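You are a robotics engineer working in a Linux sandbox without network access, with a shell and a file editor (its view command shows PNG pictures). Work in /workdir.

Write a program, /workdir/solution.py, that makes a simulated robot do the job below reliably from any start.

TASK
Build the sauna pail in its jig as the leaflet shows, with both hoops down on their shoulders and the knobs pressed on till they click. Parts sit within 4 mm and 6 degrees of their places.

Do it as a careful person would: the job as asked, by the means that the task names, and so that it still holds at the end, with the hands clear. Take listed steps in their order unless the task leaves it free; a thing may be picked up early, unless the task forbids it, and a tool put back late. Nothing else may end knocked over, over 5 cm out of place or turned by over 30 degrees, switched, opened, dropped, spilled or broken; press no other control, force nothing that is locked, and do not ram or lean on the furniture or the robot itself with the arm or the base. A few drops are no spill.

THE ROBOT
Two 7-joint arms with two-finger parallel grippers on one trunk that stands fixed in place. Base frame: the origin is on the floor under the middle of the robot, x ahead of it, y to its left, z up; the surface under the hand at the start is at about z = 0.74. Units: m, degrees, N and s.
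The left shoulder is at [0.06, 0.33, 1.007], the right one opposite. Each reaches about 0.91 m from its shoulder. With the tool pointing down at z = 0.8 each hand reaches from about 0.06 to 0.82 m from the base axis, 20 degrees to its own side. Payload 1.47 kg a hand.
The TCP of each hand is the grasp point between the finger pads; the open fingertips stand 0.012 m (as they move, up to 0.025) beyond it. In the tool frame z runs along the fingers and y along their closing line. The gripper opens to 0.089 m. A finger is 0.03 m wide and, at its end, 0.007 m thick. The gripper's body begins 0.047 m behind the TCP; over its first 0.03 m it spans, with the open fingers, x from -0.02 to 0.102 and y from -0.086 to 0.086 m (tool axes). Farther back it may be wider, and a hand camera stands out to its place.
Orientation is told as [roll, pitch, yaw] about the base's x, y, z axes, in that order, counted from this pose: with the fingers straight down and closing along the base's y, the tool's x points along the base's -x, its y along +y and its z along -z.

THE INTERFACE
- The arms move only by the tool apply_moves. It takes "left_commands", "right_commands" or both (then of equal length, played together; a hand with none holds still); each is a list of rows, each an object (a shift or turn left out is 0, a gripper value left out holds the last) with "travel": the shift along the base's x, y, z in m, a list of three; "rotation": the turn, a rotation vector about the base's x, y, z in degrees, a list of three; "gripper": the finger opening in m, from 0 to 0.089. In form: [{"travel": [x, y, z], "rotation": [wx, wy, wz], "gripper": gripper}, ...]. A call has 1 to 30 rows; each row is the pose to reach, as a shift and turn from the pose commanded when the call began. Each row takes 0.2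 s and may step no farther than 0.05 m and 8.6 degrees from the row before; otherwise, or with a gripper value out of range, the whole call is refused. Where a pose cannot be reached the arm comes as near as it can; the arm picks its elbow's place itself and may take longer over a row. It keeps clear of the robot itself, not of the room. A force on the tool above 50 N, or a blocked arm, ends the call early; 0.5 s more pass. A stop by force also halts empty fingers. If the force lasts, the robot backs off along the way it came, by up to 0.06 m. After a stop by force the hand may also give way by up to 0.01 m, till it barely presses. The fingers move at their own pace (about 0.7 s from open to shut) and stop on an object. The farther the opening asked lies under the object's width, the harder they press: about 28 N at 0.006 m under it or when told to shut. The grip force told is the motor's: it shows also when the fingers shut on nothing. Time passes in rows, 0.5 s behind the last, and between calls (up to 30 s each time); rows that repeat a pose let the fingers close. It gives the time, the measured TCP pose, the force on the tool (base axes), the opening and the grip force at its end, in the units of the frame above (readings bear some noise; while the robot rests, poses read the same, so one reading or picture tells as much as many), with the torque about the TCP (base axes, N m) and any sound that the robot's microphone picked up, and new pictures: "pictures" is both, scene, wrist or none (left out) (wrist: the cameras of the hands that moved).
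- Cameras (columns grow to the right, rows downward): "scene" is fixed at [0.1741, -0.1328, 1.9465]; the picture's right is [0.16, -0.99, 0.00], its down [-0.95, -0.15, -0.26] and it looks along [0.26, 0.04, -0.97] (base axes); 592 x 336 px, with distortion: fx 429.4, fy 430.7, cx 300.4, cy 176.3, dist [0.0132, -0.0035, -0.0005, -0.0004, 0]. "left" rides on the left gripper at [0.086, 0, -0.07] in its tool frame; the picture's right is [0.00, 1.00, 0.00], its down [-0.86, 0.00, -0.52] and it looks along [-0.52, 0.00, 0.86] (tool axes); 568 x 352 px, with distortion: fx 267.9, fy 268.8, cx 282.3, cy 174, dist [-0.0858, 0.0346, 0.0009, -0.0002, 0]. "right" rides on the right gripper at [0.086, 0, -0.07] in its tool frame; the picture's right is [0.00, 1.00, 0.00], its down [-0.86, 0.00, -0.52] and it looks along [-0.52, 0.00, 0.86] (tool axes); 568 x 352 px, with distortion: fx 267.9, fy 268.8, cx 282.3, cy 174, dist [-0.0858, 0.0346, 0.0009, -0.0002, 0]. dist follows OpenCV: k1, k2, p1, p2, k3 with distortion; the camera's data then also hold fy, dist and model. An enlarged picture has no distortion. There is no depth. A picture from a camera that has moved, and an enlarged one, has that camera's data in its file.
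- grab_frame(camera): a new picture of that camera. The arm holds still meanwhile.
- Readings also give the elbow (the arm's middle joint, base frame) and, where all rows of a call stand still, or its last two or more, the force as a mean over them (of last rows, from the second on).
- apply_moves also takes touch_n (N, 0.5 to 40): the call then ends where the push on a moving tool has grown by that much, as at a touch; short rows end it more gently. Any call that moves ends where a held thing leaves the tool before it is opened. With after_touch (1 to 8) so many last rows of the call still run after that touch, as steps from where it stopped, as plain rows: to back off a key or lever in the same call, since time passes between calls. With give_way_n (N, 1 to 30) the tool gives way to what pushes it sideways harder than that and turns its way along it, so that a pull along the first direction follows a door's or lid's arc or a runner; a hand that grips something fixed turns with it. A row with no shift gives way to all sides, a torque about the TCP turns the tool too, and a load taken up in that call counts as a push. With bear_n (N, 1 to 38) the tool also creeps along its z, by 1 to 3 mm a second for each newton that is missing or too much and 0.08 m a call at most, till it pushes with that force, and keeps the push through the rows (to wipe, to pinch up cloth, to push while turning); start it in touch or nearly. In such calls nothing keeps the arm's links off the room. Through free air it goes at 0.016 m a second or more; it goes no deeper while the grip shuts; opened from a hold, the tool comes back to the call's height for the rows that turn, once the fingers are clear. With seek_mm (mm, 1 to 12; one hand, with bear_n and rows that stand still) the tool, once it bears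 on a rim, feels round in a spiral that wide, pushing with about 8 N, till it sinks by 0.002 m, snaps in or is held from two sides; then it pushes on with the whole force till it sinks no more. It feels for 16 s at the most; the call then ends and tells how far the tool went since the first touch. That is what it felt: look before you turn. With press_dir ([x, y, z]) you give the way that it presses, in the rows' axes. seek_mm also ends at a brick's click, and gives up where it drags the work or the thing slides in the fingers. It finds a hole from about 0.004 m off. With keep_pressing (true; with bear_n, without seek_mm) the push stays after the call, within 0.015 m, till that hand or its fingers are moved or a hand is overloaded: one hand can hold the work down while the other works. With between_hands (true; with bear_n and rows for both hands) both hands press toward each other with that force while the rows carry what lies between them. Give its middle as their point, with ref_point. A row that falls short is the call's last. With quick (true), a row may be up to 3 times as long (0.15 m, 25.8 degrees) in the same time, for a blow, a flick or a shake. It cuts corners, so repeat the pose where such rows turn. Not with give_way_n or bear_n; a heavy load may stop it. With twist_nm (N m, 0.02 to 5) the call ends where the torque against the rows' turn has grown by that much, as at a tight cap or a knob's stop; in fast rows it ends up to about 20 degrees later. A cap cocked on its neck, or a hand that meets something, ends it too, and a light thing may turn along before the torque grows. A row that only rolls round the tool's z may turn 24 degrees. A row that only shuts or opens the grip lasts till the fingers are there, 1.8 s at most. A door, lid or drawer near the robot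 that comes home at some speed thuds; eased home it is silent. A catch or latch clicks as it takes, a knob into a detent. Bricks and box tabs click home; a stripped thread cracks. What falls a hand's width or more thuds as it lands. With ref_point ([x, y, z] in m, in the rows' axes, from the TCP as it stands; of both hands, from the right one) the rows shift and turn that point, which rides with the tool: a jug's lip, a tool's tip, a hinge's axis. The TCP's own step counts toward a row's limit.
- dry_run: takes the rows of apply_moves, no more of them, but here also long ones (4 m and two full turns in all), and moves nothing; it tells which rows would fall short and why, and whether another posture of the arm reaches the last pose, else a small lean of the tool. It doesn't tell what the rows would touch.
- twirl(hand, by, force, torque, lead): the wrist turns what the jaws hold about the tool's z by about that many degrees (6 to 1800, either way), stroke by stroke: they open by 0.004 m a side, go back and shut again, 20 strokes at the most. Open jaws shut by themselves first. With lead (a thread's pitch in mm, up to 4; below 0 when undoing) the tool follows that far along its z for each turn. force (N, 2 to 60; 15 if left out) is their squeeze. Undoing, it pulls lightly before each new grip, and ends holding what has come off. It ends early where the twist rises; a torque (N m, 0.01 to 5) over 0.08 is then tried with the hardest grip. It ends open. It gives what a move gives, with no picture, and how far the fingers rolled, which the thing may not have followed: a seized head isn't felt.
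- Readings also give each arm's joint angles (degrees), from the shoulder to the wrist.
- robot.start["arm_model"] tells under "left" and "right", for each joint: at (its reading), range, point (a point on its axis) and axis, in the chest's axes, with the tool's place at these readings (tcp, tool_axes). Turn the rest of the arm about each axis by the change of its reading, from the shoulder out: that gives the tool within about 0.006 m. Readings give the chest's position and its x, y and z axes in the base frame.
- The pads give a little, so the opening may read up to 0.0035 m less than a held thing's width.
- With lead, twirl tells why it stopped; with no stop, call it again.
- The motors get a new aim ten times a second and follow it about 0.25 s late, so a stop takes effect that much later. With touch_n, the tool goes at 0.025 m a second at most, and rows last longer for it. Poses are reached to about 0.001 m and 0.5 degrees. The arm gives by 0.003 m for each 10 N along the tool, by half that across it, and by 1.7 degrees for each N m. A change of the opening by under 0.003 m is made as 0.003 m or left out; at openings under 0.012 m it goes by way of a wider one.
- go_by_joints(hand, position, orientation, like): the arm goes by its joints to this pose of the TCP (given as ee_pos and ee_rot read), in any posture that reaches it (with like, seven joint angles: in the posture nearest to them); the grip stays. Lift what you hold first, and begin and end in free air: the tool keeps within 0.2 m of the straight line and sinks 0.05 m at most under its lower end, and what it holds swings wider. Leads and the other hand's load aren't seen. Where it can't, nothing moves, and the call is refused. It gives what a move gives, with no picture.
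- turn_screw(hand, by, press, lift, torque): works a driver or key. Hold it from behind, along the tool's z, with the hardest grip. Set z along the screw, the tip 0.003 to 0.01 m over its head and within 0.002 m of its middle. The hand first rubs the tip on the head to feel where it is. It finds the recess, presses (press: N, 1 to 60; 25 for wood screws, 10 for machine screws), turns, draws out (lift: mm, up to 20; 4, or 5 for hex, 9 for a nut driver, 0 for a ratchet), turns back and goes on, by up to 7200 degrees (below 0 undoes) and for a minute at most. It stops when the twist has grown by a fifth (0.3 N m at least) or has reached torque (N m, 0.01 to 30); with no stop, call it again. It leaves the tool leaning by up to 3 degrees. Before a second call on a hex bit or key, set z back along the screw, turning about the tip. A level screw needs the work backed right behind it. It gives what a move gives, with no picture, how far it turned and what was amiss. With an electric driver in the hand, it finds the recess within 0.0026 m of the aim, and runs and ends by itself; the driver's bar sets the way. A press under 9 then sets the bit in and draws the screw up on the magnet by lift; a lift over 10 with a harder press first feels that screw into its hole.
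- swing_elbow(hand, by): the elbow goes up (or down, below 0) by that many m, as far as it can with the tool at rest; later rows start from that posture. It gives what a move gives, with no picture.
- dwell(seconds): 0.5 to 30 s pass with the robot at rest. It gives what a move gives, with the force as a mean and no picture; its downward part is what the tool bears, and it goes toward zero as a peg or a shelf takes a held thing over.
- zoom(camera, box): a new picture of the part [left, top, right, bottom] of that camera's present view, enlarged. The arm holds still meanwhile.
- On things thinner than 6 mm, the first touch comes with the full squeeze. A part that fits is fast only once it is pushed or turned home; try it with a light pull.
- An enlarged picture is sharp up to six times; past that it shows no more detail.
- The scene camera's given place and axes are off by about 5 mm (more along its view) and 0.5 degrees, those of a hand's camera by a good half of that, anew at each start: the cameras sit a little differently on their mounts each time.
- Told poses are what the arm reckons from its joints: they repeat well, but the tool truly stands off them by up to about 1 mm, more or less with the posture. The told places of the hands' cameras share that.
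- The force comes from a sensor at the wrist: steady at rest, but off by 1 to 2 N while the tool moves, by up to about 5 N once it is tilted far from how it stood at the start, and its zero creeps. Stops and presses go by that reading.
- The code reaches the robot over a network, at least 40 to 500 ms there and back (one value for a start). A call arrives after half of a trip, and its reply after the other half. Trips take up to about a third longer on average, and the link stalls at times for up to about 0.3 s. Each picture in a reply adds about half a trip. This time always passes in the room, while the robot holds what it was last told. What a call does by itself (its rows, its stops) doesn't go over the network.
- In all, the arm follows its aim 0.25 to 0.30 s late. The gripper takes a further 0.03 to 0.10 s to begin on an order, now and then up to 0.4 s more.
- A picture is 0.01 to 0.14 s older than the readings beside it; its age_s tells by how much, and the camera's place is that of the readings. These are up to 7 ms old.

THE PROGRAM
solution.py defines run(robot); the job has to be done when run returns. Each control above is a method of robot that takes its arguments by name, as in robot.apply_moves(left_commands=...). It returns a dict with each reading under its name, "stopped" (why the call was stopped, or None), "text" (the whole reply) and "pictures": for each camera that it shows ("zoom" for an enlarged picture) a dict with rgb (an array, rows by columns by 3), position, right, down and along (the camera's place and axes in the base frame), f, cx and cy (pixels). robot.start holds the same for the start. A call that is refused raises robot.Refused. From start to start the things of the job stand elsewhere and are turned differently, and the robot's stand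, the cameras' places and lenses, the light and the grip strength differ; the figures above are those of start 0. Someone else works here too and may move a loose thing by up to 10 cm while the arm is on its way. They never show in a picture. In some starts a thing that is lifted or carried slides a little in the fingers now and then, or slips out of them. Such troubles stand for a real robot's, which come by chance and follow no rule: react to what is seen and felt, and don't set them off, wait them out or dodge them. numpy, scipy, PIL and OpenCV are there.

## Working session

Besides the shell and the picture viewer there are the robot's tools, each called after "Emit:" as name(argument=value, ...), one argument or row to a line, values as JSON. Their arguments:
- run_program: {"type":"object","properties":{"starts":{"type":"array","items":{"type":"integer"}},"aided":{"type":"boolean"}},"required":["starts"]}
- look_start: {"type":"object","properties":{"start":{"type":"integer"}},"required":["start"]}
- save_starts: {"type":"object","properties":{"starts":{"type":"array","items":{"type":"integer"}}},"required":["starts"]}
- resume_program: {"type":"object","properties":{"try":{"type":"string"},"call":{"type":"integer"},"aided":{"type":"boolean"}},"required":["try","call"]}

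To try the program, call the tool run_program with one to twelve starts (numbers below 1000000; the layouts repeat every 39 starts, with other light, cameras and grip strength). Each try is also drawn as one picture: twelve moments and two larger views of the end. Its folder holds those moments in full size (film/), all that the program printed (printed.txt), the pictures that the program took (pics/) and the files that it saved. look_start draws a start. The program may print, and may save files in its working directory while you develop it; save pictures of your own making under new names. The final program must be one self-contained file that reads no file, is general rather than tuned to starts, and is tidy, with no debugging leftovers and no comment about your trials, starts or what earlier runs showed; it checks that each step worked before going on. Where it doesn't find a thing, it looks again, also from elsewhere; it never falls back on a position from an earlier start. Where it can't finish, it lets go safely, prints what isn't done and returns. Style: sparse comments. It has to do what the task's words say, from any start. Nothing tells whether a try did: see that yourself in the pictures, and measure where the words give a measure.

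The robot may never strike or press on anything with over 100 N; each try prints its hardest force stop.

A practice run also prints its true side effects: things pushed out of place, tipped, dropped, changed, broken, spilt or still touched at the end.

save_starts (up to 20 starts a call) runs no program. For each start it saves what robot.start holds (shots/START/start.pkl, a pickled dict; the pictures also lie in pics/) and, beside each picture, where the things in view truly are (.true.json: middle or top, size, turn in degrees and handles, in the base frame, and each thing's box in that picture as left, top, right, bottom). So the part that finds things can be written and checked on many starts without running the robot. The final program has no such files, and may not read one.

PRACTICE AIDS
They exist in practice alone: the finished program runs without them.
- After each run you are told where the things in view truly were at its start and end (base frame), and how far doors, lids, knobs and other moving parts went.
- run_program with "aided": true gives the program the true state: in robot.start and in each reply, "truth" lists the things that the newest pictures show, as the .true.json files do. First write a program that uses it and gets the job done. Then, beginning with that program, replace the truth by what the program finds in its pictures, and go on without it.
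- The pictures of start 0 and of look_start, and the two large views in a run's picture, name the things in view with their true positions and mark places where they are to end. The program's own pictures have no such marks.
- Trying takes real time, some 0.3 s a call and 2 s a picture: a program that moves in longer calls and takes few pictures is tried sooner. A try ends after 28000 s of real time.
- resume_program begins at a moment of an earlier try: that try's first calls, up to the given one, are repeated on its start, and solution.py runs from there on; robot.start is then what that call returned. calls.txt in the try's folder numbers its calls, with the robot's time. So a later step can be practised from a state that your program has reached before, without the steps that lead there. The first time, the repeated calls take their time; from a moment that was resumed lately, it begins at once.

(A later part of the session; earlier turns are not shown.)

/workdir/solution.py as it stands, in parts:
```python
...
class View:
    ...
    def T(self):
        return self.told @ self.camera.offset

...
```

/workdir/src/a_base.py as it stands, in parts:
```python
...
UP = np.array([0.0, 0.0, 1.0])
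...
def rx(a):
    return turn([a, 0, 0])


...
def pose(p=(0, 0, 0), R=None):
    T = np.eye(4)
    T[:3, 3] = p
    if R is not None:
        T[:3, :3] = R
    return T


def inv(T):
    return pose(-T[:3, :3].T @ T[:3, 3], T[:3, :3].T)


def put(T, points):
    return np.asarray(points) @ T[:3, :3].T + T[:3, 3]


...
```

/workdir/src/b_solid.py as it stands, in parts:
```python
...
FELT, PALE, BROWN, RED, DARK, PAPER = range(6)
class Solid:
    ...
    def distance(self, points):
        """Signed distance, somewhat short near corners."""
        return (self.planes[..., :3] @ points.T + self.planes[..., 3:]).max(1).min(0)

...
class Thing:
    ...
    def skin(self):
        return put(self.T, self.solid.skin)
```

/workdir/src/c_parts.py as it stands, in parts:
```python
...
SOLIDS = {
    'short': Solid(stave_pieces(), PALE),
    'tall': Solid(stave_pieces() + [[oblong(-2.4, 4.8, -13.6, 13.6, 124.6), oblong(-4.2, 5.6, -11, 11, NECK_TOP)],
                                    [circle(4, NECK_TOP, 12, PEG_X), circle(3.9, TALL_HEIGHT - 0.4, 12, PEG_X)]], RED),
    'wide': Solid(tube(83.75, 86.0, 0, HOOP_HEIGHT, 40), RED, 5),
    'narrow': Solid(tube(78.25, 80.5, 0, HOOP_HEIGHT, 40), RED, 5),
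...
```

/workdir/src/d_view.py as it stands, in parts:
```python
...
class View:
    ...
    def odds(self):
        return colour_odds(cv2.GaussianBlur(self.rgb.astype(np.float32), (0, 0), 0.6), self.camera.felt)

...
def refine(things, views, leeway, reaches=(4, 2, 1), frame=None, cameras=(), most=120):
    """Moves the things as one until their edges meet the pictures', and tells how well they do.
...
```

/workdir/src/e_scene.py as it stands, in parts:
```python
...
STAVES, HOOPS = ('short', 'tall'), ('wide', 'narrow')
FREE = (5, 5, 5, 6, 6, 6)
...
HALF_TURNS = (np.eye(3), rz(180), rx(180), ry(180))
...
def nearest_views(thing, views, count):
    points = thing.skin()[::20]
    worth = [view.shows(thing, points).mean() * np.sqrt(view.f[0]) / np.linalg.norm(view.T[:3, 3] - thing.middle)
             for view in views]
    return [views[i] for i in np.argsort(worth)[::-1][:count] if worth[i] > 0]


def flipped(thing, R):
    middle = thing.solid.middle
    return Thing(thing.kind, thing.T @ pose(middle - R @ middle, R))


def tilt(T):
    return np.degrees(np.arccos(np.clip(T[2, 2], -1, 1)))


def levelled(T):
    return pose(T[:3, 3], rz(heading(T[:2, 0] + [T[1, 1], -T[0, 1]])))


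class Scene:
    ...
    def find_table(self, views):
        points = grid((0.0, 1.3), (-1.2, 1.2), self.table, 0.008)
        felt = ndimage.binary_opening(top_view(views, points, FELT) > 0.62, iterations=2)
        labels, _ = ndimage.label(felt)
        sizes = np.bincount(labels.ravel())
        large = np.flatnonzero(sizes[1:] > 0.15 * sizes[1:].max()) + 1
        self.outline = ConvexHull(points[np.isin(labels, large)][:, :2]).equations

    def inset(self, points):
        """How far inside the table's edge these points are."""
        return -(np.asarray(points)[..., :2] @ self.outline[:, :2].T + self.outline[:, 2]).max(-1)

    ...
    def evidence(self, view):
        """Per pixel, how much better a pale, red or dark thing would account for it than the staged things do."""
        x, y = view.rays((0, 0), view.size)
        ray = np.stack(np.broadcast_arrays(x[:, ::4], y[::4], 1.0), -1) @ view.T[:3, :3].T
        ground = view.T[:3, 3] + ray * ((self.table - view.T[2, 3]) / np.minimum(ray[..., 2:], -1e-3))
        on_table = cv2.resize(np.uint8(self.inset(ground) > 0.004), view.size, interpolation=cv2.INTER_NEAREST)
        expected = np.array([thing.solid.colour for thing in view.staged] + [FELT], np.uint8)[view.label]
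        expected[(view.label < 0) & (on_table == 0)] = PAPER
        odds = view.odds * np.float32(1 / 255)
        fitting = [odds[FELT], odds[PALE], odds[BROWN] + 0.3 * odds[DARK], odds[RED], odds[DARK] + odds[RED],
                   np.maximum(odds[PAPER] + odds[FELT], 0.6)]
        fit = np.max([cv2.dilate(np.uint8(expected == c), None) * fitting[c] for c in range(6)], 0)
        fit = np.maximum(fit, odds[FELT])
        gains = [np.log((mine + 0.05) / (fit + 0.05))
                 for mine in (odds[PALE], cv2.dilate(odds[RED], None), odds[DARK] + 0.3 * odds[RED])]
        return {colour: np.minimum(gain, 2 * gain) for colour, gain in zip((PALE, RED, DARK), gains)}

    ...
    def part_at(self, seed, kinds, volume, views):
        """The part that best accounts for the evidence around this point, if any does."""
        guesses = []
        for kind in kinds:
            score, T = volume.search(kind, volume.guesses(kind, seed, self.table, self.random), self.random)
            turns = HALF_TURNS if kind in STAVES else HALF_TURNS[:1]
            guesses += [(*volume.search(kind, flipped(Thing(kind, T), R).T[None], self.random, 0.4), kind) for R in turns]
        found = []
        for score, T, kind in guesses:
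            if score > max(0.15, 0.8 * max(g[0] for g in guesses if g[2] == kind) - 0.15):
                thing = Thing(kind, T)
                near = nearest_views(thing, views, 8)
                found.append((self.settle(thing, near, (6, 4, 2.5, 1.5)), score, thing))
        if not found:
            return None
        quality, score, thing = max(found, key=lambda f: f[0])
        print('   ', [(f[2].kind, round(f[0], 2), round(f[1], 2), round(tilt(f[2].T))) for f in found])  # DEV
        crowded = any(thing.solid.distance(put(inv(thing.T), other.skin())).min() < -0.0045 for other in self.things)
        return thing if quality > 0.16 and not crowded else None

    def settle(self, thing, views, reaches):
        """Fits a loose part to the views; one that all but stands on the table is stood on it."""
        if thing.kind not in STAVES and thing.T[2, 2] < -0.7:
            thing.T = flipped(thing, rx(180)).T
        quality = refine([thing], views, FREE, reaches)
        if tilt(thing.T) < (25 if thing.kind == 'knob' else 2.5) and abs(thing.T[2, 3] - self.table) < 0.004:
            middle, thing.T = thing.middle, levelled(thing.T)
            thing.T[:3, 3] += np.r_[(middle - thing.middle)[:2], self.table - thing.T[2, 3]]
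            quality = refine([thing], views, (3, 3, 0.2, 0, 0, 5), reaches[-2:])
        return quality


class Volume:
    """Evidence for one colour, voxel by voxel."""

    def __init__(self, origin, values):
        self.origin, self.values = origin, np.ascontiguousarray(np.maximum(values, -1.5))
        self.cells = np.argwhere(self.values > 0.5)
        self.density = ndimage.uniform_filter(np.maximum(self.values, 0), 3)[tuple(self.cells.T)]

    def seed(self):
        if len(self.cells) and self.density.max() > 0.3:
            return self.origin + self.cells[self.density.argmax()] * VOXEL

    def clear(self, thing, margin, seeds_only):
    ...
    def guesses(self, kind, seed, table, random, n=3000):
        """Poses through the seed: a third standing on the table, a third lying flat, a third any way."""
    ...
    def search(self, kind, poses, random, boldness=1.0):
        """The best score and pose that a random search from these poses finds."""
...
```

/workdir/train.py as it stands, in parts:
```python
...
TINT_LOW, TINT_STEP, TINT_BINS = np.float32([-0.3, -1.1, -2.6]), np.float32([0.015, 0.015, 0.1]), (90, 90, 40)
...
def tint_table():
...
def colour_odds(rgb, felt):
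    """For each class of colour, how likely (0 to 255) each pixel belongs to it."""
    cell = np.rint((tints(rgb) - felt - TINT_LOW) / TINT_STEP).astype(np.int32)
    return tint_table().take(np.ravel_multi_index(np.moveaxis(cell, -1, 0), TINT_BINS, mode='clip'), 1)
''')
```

View /workdir/v/a.png

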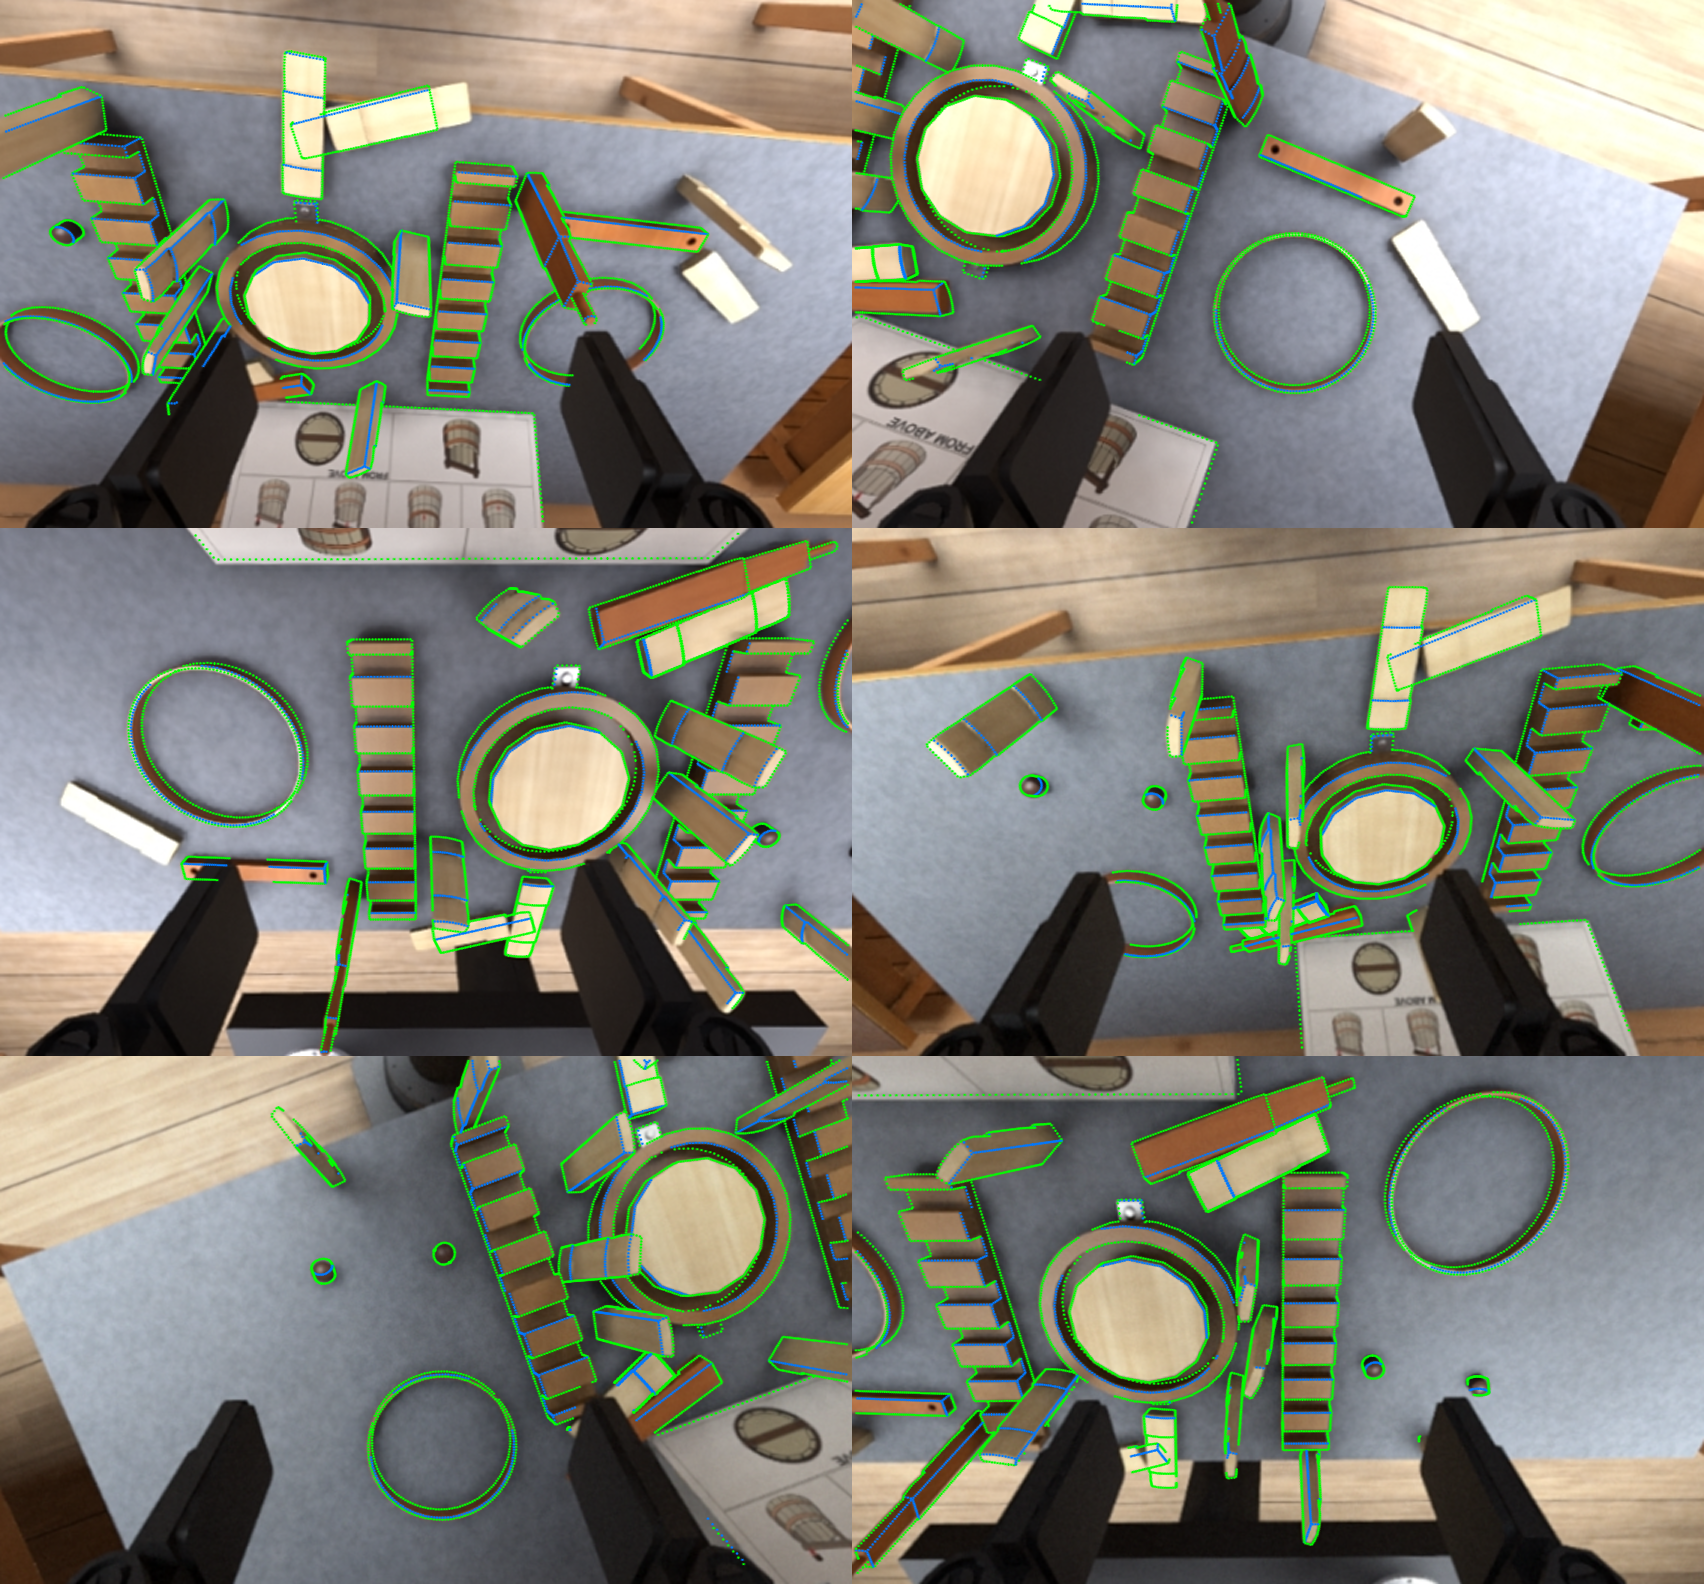

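```bash
cd /workdir && python - <<'E'
p=open('src/e_scene.py').read()
old=p[p.index("        labels, _ = ndimage.label(felt)"):p.index("    def inset(self")]
new='''        labels, _ = ndimage.label(felt)
        abreast = np.abs(put(inv(self.jig), points)[..., 0]) < 0.1
        sizes = np.bincount(labels[abreast & felt])
        spots = put(inv(self.jig), points[np.isin(labels, np.flatnonzero(sizes > 0.1 * sizes.max()))])
        low, high = np.percentile(spots[:, :2], [0.3, 99.7], axis=0)
        self.outline = low, high

'''
p=p.replace(old,new)
p=p.replace("""        return -(np.asarray(points)[..., :2] @ self.outline[:, :2].T + self.outline[:, 2]).max(-1)""","""        spots = put(inv(self.jig), points)[..., :2]
        return np.minimum(spots - self.outline[0], self.outline[1] - spots).min(-1)""")
old=p[p.index("        if not found:\n"):p.index("class Volume:")]
new='''        if not found:
            return None
        quality, thing = max(found, key=lambda f: f[0])
        if thing.kind in STAVES and tilt(thing.T) > 20:
            for slide in (-0.03, -0.02, -0.01, 0.01, 0.02, 0.03):
                found.append((0, Thing(thing.kind, thing.T @ pose(slide * UP))))
                found[-1] = self.best_of([found[-1][1]], views, (5, 2.5, 1.5))
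            quality, thing = max(found, key=lambda f: f[0])
            quality, thing = self.best_of([flipped(thing, R) for R in HALF_TURNS], views, (6, 4, 2.5, 1.5))
        print('   ', [(f[1].kind, round(float(f[0]), 2), round(tilt(f[1].T))) for f in found], round(quality, 2))  # DEV
        crowded = any(thing.solid.distance(put(inv(thing.T), other.skin())).min() < -0.0045 for other in self.things)
        return thing if quality > 0.2 and not crowded else None

    def best_of(self, guesses, views, reaches):
        near = nearest_views(guesses[0], views, 8)
        return max(((self.settle(thing, near, reaches), thing) for thing in guesses), key=lambda f: f[0])

    def settle(self, thing, views, reaches):
        """Fits a loose part to the views; one that all but stands on the table is stood on it."""
        if thing.kind not in STAVES and thing.T[2, 2] < -0.7:
            thing.T = flipped(thing, rx(180)).T
        quality = refine([thing], views, FREE, reaches)
        slack = 12 if thing.kind == 'knob' else 2.5
        if tilt(thing.T) < slack and abs(thing.T[2, 3] - self.table) < 0.004:
            middle, thing.T = thing.middle, levelled(thing.T)
            thing.T[:3, 3] += np.r_[(middle - thing.middle)[:2], self.table - thing.T[2, 3]]
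            quality = 1.1 * refine([thing], views, (3, 3, 0.2, 0, 0, 5), reaches[-2:])
        return quality


'''
p=p.replace(old,new)
old=p[p.index("            turns = HALF_TURNS if"):p.index("        if not found:\n")]
new='''            turns = HALF_TURNS if kind in STAVES else HALF_TURNS[:1]
            guesses += [(*volume.search(kind, flipped(Thing(kind, T), R).T[None], self.random, 0.4), kind) for R in turns]
            if kind == 'knob':
                guesses.append((score, pose(Thing(kind, T).middle - SOLIDS[kind].middle), kind))
        found = [self.best_of([Thing(kind, T)], views, (6, 4, 2.5, 1.5)) for score, T, kind in guesses
                 if score > max(0.2, 0.7 * max(g[0] for g in guesses))]
'''
p=p.replace(old,new)
p=p.replace("""                found.append((0, Thing(thing.kind, thing.T @ pose(slide * UP))))
                found[-1] = self.best_of([found[-1][1]], views, (5, 2.5, 1.5))
""","""                found.append(self.best_of([Thing(thing.kind, thing.T @ pose(slide * UP))], views, (5, 2.5, 1.5)))
""")
p=p.replace("np.uint8(self.inset(ground) > 0.004)","np.uint8(self.inset(ground) > 0.0)")
open('src/e_scene.py','w').write(p)
p=open('train.py').read()
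p=p.replace("""    return tint_table().take(np.ravel_multi_index(np.moveaxis(cell, -1, 0), TINT_BINS, mode='clip'), 1)
""","""    odds = tint_table().take(np.ravel_multi_index(np.moveaxis(cell, -1, 0), TINT_BINS, mode='clip'), 1)
    glare = (rgb[..., 0] > 248) & (rgb[..., 1] > 235)
    odds[PALE, glare], odds[PAPER, glare] = 220, np.minimum(odds[PAPER, glare], 150)
    return odds
""")
open('train.py','w').write(p)
E
python train.py >/dev/null; (python t5.py 1 12 13 16 25 > /tmp/o1 2>&1 & python t5.py 27 32 33 5 4 > /tmp/o2 2>&1; wait); cat /tmp/o1 /tmp/o2
```

```text
1 t [3.9 1.6 9.2] jig [ 478.6 -129.3  740. ] leaf [223. -13.] 0 edge 0.213 missing []
   median err [1.63 0.15] [('short', 90), ('tall', 82)]
12 t [ 2.3  1.5 11.3] jig [ 430.2 -129.8  740.8] leaf [239.  65.] -4 edge 0.214 missing []
   BAD short [0.34, -0.557, 0.802] -162.0 0 d 508.3 dyaw 122 tilt 87.9
   BAD short [0.327, -0.243, 0.802] 73.0 0 d 199.1 dyaw -113 tilt 87.9
   BAD short [0.253, -0.168, 0.802] -49.0 0 d 134.0 dyaw 9 tilt 87.9
   BAD short [0.613, -0.353, 0.802] 30.0 0 d 296.3 dyaw 126 tilt 0.0
   BAD short [0.484, -0.355, 0.802] -81.0 0 d 296.3 dyaw -123 tilt 0.0
   BAD short [0.617, -0.127, 0.802] 110.0 0 d 96.0 dyaw 46 tilt 0.0
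   BAD short [0.581, -0.167, 0.802] 84.0 0 d 108.7 dyaw 72 tilt 0.0
   BAD short [0.25, -0.095, 0.802] -28.0 0 d 82.5 dyaw -11 tilt 87.9
   median err [42.33  4.84] [('short', 88), ('short', 78), ('short', 88), ('short', 88), ('short', 88), ('short', 88), ('short', 88), ('short', 88), ('short', 88), ('short', 88)]
13 t [2.1 1.2 8.8] jig [579.8 -80.5 742.3] leaf [252. -40.] 3 edge 0.212 missing []
   BAD short [0.472, -0.535, 0.802] 162.0 0 d 117.4 dyaw -18 tilt 0.0
   median err [2.64 0.53] [('short', 81), ('short', 82)]
16 t [2.4 2.6 9.9] jig [580.5  20.  741.3] leaf [209. 103.] 0 edge 0.213 missing []
   BAD tall [0.765, -0.093, 0.745] 74.0 94 d 3.3 dyaw 0 tilt 94.8
   BAD short [0.386, -0.162, 0.802] -103.0 0 d 131.3 dyaw -173 tilt 0.0
   BAD short [0.367, 0.112, 0.749] -75.0 88 d 16.5 dyaw 0 tilt 93.5
   BAD short [0.416, 0.408, 0.802] 157.0 0 d 286.6 dyaw -168 tilt 0.0
   BAD short [0.532, 0.496, 0.749] -127.0 88 d 368.8 dyaw 0 tilt 0.0
   median err [1.83 0.04] [('short', 88), ('short', 88), ('short', 94), ('short', 88), ('short', 88), ('short', 88), ('tall', 95)]
25 t [2.8 0.8 7.7] jig [ 479.6 -130.8  739.4] leaf [239.  24.] -8 edge 0.215 missing []
   median err [1.09 0.24] [('tall', 83)]
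27 t [ 3.8  1.4 12.3] jig [ 530.1 -180.5  741.5] leaf [ 235. -217.] 4 edge 0.217 missing []
   BAD short [0.742, -0.34, 0.783] -170.0 52 d 62.6 dyaw 0 tilt 0.0
   median err [2.19 0.32] [('short', 10), ('tall', 73), ('bar', 5)]
32 t [ 2.8  1.3 10. ] jig [ 430.4 -129.8  739.1] leaf [227.  17.] 4 edge 0.214 missing []
   BAD short [0.264, -0.432, 0.802] 53.0 0 d 388.8 dyaw 60 tilt 0.0
   BAD short [0.379, -0.235, 0.802] -168.0 0 d 216.1 dyaw -79 tilt 0.0
   BAD short [0.465, -0.408, 0.761] 111.0 79 d 225.7 dyaw 0 tilt 0.0
   BAD short [0.233, -0.14, 0.802] 154.0 0 d 276.3 dyaw -120 tilt 86.8
   BAD short [0.264, -0.088, 0.802] 100.0 0 d 232.8 dyaw -66 tilt 86.8
   BAD short [0.227, 0.177, 0.802] 178.0 0 d 346.5 dyaw -142 tilt 86.4
   BAD short [0.279, -0.235, 0.802] -150.0 0 d 285.8 dyaw -176 tilt 86.8
   BAD wide [0.491, 0.302, 0.748] 32.0 0 d 3.5 dyaw 0 tilt 0.0
   median err [2.91 1.47] [('short', 87), ('short', 86), ('short', 87), ('short', 86), ('short', 87), ('short', 87), ('short', 87), ('short', 87), ('bar', 7)]
33 t [2.6 1.1 9.3] jig [429.8 -79.3 740.2] leaf [ 242. -130.] 1 edge 0.215 missing []
   median err [1.07 0.32] [('short', 88), ('tall', 91)]
5 t [2.5 0.7 7.9] jig [430.6 -80.1 741.8] leaf [240.  80.] -7 edge 0.214 missing []
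   BAD short [0.24, 0.171, 0.802] 3.0 0 d 193.3 dyaw 164 tilt 0.0
   median err [2.55 0.76] [('short', 88), ('short', 88), ('bar', 24)]
4 t [2.  1.  7.6] jig [580.4 -30.3 741.1] leaf [263.  14.] -2 edge 0.213 missing []
   BAD short [0.46, 0.164, 0.802] 154.0 0 d 165.2 dyaw -162 tilt 0.0
   median err [1.97 0.65] []
```

```bash
cd /workdir; ls; wc -l src/*.py; cat src/a_base.py src/b_solid.py src/c_parts.py
```

```text
cal.pkl
col.pkl
devlib.py
exp.py
feat.pkl
geo.py
jigs.pkl
mont.py
off3.pkl
off3b.pkl
pics
rect.py
runs
sh.py
shots
solution.py
src
start0
t1.py
t2.py
t3.py
t4.py
t5.py
train.py
v
  153 src/a_base.py
   96 src/b_solid.py
   77 src/c_parts.py
   47 src/c_tints.py
  242 src/d_view.py
  263 src/e_scene.py
   91 src/f_rig.py
  969 total
"""Builds the stave pail in its jig: staves, two hoops, handle bar and knobs, in the leaflet's order."""
import functools
import itertools

import cv2
import numpy as np
from scipy import ndimage
from scipy.spatial import ConvexHull, cKDTree
from scipy.spatial.transform import Rotation

HANDS = ('left', 'right')
UP = np.array([0.0, 0.0, 1.0])
MM = 1e-3
TABLE = 0.74


class GiveUp(Exception):
    pass


# ---------------------------------------------------------------- poses

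def unit(v):
    v = np.asarray(v, float)
    return v / np.maximum(np.linalg.norm(v, axis=-1, keepdims=True), 1e-12)


def turn(vector):
    """Rotation matrix of a rotation vector in degrees."""
    return cv2.Rodrigues(np.radians(np.asarray(vector, float)))[0]


def rx(a):
    return turn([a, 0, 0])


def ry(a):
    return turn([0, a, 0])


def rz(a):
    return turn([0, 0, a])


def rotvec(R):
    return Rotation.from_matrix(R).as_rotvec(degrees=True)


def pose(p=(0, 0, 0), R=None):
    T = np.eye(4)
    T[:3, 3] = p
    if R is not None:
        T[:3, :3] = R
    return T


def inv(T):
    return pose(-T[:3, :3].T @ T[:3, 3], T[:3, :3].T)


def put(T, points):
    return np.asarray(points) @ T[:3, :3].T + T[:3, 3]


def shifted(T, d):
    return pose(T[:3, 3] + d, T[:3, :3])


def gap(A, B):
    """Distance and angle between two poses."""
    return np.linalg.norm(A[:3, 3] - B[:3, 3]), np.linalg.norm(rotvec(A[:3, :3] @ B[:3, :3].T))


def blend(A, B, s):
    w = rotvec(B[:3, :3] @ A[:3, :3].T)
    return pose(A[:3, 3] + s * (B[:3, 3] - A[:3, 3]), turn(s * w) @ A[:3, :3])


def heading(v):
    return np.degrees(np.arctan2(v[1], v[0]))


def wrap(a, period=360.0):
    return (a + period / 2) % period - period / 2


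DOWN = np.diag([-1.0, 1.0, -1.0])
MOUNT = pose([0.086, 0, -0.07], ry(-31.2) @ rz(90))


# ---------------------------------------------------------------- arm model

class Arm:
    """Forward and inverse kinematics, for many postures at once."""

    def __init__(self, start, hand):
        m = start['arm_model'][hand]
        chest = pose(start['chest position'], np.array(start['chest axes']).T)
        self.at = np.array(m['at'])
        self.range = np.array(m['range'])
        self.point = put(chest, m['point'])
        self.axis = unit(np.array(m['axis']) @ chest[:3, :3].T)
        self.tool = chest @ pose(m['tcp'], Rotation.from_matrix(np.array(m['tool_axes']).T).as_matrix())
        self.cross = np.array([np.cross(np.eye(3), a) for a in self.axis])
        self.sign = np.sign(self.axis[0, 2])

    def forward(self, q):
        q = np.radians(np.atleast_2d(q) - self.at)
        n = len(q)
        R, t = np.tile(np.eye(3), (n, 1, 1)), np.zeros((n, 3))
        points, axes = np.empty((n, 7, 3)), np.empty((n, 7, 3))
        for j, K in enumerate(self.cross):
            points[:, j], axes[:, j] = R @ self.point[j] + t, R @ self.axis[j]
            R = R @ (np.eye(3) + np.sin(q[:, j, None, None]) * K + (1 - np.cos(q[:, j, None, None])) * (K @ K))
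            t = points[:, j] - R @ self.point[j]
        T = np.tile(np.eye(4), (n, 1, 1))
        T[:, :3, :3], T[:, :3, 3] = R @ self.tool[:3, :3], R @ self.tool[:3, 3] + t
        return T, points, axes

    def inverse(self, goals, q, steps=25, stiff=0.0):
        """Postures near q for these tool poses, and which were reached. The third joint moves only by `stiff`."""
        goals = np.reshape(goals, (-1, 4, 4))
        q = np.array(np.broadcast_to(q, (len(goals), 7)), float)
        weight = np.array([1, 1, stiff, 1, 1, 1, 1.0])
        for _ in range(steps):
            T, points, axes = self.forward(q)
            w = Rotation.from_matrix(goals[:, :3, :3] @ T[:, :3, :3].transpose(0, 2, 1)).as_rotvec()
            error = np.c_[goals[:, :3, 3] - T[:, :3, 3], 0.3 * w]
            miss = np.linalg.norm(error, axis=1)
            if miss.max() < 1e-4:
                break
            J = np.concatenate([np.cross(axes, T[:, None, :3, 3] - points), 0.3 * axes], 2) * weight[:, None]
            dq = (J @ np.linalg.solve(J.transpose(0, 2, 1) @ J + 1e-4 * np.eye(6), error[..., None]))[..., 0] * weight
            q += np.degrees(dq * np.minimum(1, 0.5 / (np.abs(dq).max(1, keepdims=True) + 1e-9)))
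            q[:, [1, 3]] = np.clip(q[:, [1, 3]], self.range[[1, 3], 0], self.range[[1, 3], 1])
        return q, miss < 1e-3

    def slack(self, q):
        return np.minimum(q - self.range[:, 0], self.range[:, 1] - q).min(-1)

    def postures(self, goals, swivel=0.0):
        """Elbow-up postures with the third joint at `swivel`."""
        goals = np.reshape(goals, (-1, 4, 4))
        wrist = goals[:, :3, 3] - 0.25 * goals[:, :3, 2] - self.point[0]
        q = np.tile([0, 0, 0, 100, 0, 80, 0.0], (len(goals), 1))
        q[:, 2] = swivel
        q[:, 0] = self.sign * np.degrees(np.arctan2(wrist[:, 1], wrist[:, 0])) - q[:, 2]
        T, _, axes = self.forward(q)
        w = Rotation.from_matrix(goals[:, :3, :3] @ T[:, :3, :3].transpose(0, 2, 1)).as_rotvec(degrees=True)
        q[:, 6] = (w * axes[:, 6]).sum(1)
        q, ok = self.inverse(goals, q)
        q[:, [0, 4, 6]] = wrap(q[:, [0, 4, 6]])
        return q, ok & (self.slack(q) > 4)


# ---------------------------------------------------------------- solids

FELT, PALE, BROWN, RED, DARK, PAPER = range(6)


class Solid:
    """Convex pieces, each spanned by a lower and an upper ring of corners (mm, counter-clockwise)."""

    def __init__(self, pieces, colour, spacing=4.0):
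        self.colour = colour
        self.pieces = [np.array(p, float) * MM for p in pieces]
        self.corners = np.concatenate([p.reshape(-1, 3) for p in self.pieces])
        self.middle = (self.corners.min(0) + self.corners.max(0)) / 2
        self.radius = np.linalg.norm(self.corners - self.middle, axis=1).max()
        self.planes = np.tile([0, 0, 0, -1.0], (len(pieces), max(p.shape[1] for p in self.pieces) + 2, 1))
        edges, skin = [], []
        for planes, (low, high) in zip(self.planes, self.pieces):
            low2, high2 = np.roll(low, -1, 0), np.roll(high, -1, 0)
            side = unit(np.cross(high2 - low, high - low2))
            cap = unit(np.cross(low - low.mean(0), low2 - low.mean(0)).sum(0))
            normals = np.r_[side, [cap, -cap]]
            planes[:len(normals)] = np.c_[normals, -(np.r_[low, high] @ normals.T).max(0)]
            for i in range(len(low)):
                edges += [(low[i], high[i], side[i], side[i - 1]), (low[i], low2[i], side[i], -cap),
                          (high[i], high2[i], side[i], cap)]
            layers = int(np.linalg.norm(high - low, axis=1).max() / (spacing * MM)) + 2
            for s in np.linspace(0, 1, layers):
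                ring = low + s * (high - low)
                skin += [spread(a, b, spacing * MM) for a, b in zip(ring, np.roll(ring, -1, 0))]
                if s in (0, 1):
                    skin += [spread(a, ring.mean(0), spacing * MM) for a in np.concatenate(skin[-len(ring):])]
        skin = np.concatenate(skin)
        self.skin = skin[np.unique(np.round(skin / (0.7 * spacing * MM)), axis=0, return_index=True)[1]]
        self.skin = np.r_[self.corners, self.skin]
        rows = []
        for a, b, n1, n2 in edges:
            rows += [(p, unit(b - a), n1, n2) for p in spread(a, b, 0.6 * spacing * MM)]
        p, t, n1, n2 = np.array(rows).transpose(1, 0, 2)
        free = (self.distance(p + 0.3 * MM * (n1 - n2)) > 0) & (self.distance(p + 0.3 * MM * (n2 - n1)) > 0)
        self.edge, self.tangent, self.n1, self.n2 = p[free], t[free], n1[free], n2[free]
        self.sharp = (self.n1 * self.n2).sum(1) < 0.7

    def core(self):
        """Points spread through the inside."""
        points = np.random.default_rng(0).uniform(self.corners.min(0), self.corners.max(0), (8000, 3))
        return points[self.distance(points) < -0.6 * MM][:180]

    def distance(self, points):
        """Signed distance, somewhat short near corners."""
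        return (self.planes[..., :3] @ points.T + self.planes[..., 3:]).max(1).min(0)

    def hides(self, eye, points):
        """Which points lie behind this solid, as seen from the eye."""
        normals = self.planes[..., :3].transpose(1, 0, 2)
        rate = normals @ (points - eye).T + 1e-15
        cut = -(normals @ eye + self.planes[..., 3].T)[..., None] / rate
        enter, leave = np.where(rate < 0, cut, 0).max(0), np.where(rate > 0, cut, 1).min(0)
        return (enter < np.minimum(leave, 1)).any(0)


def spread(a, b, step):
    n = max(1, int(round(np.linalg.norm(b - a) / step)))
    return a + (np.arange(n)[:, None] + 0.5) / n * (b - a)


def oblong(x0, x1, y0, y1, z):
    return [(x0, y0, z), (x1, y0, z), (x1, y1, z), (x0, y1, z)]


def box(x0, x1, y0, y1, z0, z1):
    return [oblong(x0, x1, y0, y1, z0), oblong(x0, x1, y0, y1, z1)]


def circle(r, z, n=20, x=0.0):
    a = np.arange(n) * 2 * np.pi / n
    return np.c_[x + r * np.cos(a), r * np.sin(a), np.full(n, z)]


def tube(inner, outer, z0, z1, n):
    rings = [(circle(inner, z, n), circle(outer, z, n)) for z in (z0, z1)]
    return [[[a[i - 1], b[i - 1], b[i], a[i]] for a, b in rings] for i in range(n)]


class Thing:
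    def __init__(self, kind, T, solid=None):
        self.kind, self.T, self.solid = kind, T, solid or SOLIDS[kind]

    @property
    def middle(self):
        return put(self.T, self.solid.middle)

    def skin(self):
        return put(self.T, self.solid.skin)


# ---------------------------------------------------------------- the kit, in mm

APOTHEM = 68.7      # pail's axis to a stave's inner face, at its foot
LEAN = 1.6          # degrees by which the inner face leans inward
GROOVE_FLOOR = 10.0
RACK_FLOOR = 10.0
SHORT_HEIGHT, NECK_TOP, TALL_HEIGHT = 125.0, 175.0, 199.0
PEG_X = 0.7
SHOULDER = {'wide': 30.0, 'narrow': 95.0}
HOOP_RADIUS = {'wide': 84.85, 'narrow': 79.35}
HOOP_HEIGHT, BAR_HEIGHT, KNOB_HEIGHT = 17.0, 14.0, 18.0
RACK_SLOTS = -14.8 + 46.33 * np.arange(-3, 4)
RACK_Y = 176.2


def stave_pieces():
    """The origin is the middle of the inner face's lower edge; x points out of the pail."""
    def ring(z, thickness, chamfer=0.0):
        inner = APOTHEM - z * np.tan(np.radians(LEAN)) + chamfer
        outer, half = APOTHEM + thickness - chamfer, np.pi / 14
        y = inner * np.tan(half) - 0.2 - chamfer
        arc = np.linspace(-1, 1, 5) * (half - (0.2 + chamfer) / outer)
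        return [(inner - APOTHEM, y, z), (inner - APOTHEM, -y, z)] + \
               [(outer * np.cos(a) - APOTHEM, outer * np.sin(a), z) for a in arc]
    return [[ring(0.4, 17.1), ring(30, 16.2)], [ring(30, 13.65), ring(48.5, 13.65)],
            [ring(48.5, 13.65), ring(95, 10.95)], [ring(95, 8.45), ring(113.5, 8.45)],
            [ring(113.5, 8.45), ring(124.6, 6.8, 0.2)]]


def rack_pieces(side):
    y0, y1 = sorted((side * (RACK_Y - 28), side * (RACK_Y + 28)))
    x = np.r_[RACK_SLOTS[0] - 19.8, np.c_[RACK_SLOTS - 9.6, RACK_SLOTS + 9.6].ravel(), RACK_SLOTS[-1] + 19.8]
    return [box(x[0], x[-1], y0, y1, 0, RACK_FLOOR)] + \
           [box(a, b, y0, y1, RACK_FLOOR, 26.6) for a, b in x.reshape(-1, 2)]


SOLIDS = {
    'short': Solid(stave_pieces(), PALE),
    'tall': Solid(stave_pieces() + [[oblong(-2.4, 4.8, -13.6, 13.6, 124.6), oblong(-4.2, 5.6, -11, 11, NECK_TOP)],
                                    [circle(4, NECK_TOP, 12, PEG_X), circle(3.9, TALL_HEIGHT - 0.4, 12, PEG_X)]], RED),
    'wide': Solid(tube(83.75, 86.0, 0, HOOP_HEIGHT, 40), RED, 5),
    'narrow': Solid(tube(78.25, 80.5, 0, HOOP_HEIGHT, 40), RED, 5),
    'bar': Solid([box(-83, 83, -11, 11, 0, BAR_HEIGHT)], RED),
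    'knob': Solid([[circle(11, 0), circle(11, 15)], [circle(11, 15), circle(5, KNOB_HEIGHT)]], DARK, 2.5),
    'base': Solid([[circle(70, 20, 14), circle(70, 31.6, 14)]], PALE),
    'rim': Solid(tube(86.6, 100.8, 0, 27.7, 28), BROWN, 5),
    'floor': Solid([[circle(87, 0, 28), circle(87, GROOVE_FLOOR, 28)], box(-120, 120, -11, 11, 0, 5)], BROWN, 8),
    'left rack': Solid(rack_pieces(1), BROWN, 5),
    'right rack': Solid(rack_pieces(-1), BROWN, 5),
    'leaflet': Solid([[oblong(0, 4, -214, 214, 0), oblong(150, 154, -214, 214, 265)]], PAPER, 9),
}
JIG = ('base', 'rim', 'floor', 'left rack', 'right rack')


def fingertip(opening):
    """How far the fingertips stand beyond the TCP; they swing on links of 55 mm."""
    return np.sqrt(0.055 ** 2 - (opening / 2 - 0.009) ** 2) - 0.030


@functools.cache
def gripper_solid(width):
    half, tip = width / 2, fingertip(width * MM) / MM
    swing = np.arcsin((half - 9) / 55) + np.radians(30)
    y, z = 35 + 59 * np.sin(swing), -100 + 59 * np.cos(swing)
    knuckle = [(half, tip - 48), (10, -100), (45, -100), (y + 3, z - 3), (y, z + 3), (half + 18, tip - 46)]
    finger = [box(-15.5, 15.5, half, half + 7, tip - 48, tip), box(-10, 10, half, half + 13, tip - 50, tip - 10),
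              [[(x, y, z) for y, z in knuckle] for x in (-17, 17)]]
    body = [[oblong(-38, 38, -50, 50, -150), oblong(-21, 21, -53, 53, -47)], box(-58, -30, -15, 15, -122, -85),
            box(68, 110, -14, 14, -104, -66), [oblong(25, 45, -6, 6, -135), oblong(75, 95, -6, 6, -90)],
            [circle(48, -290, 8), circle(48, -150, 8)]]
    return Solid(finger + [np.array(piece) * [-1, -1, 1] for piece in finger] + body, DARK, 25)


def gripper(opening):
    return gripper_solid(2 * round(opening / (2 * MM)))
```

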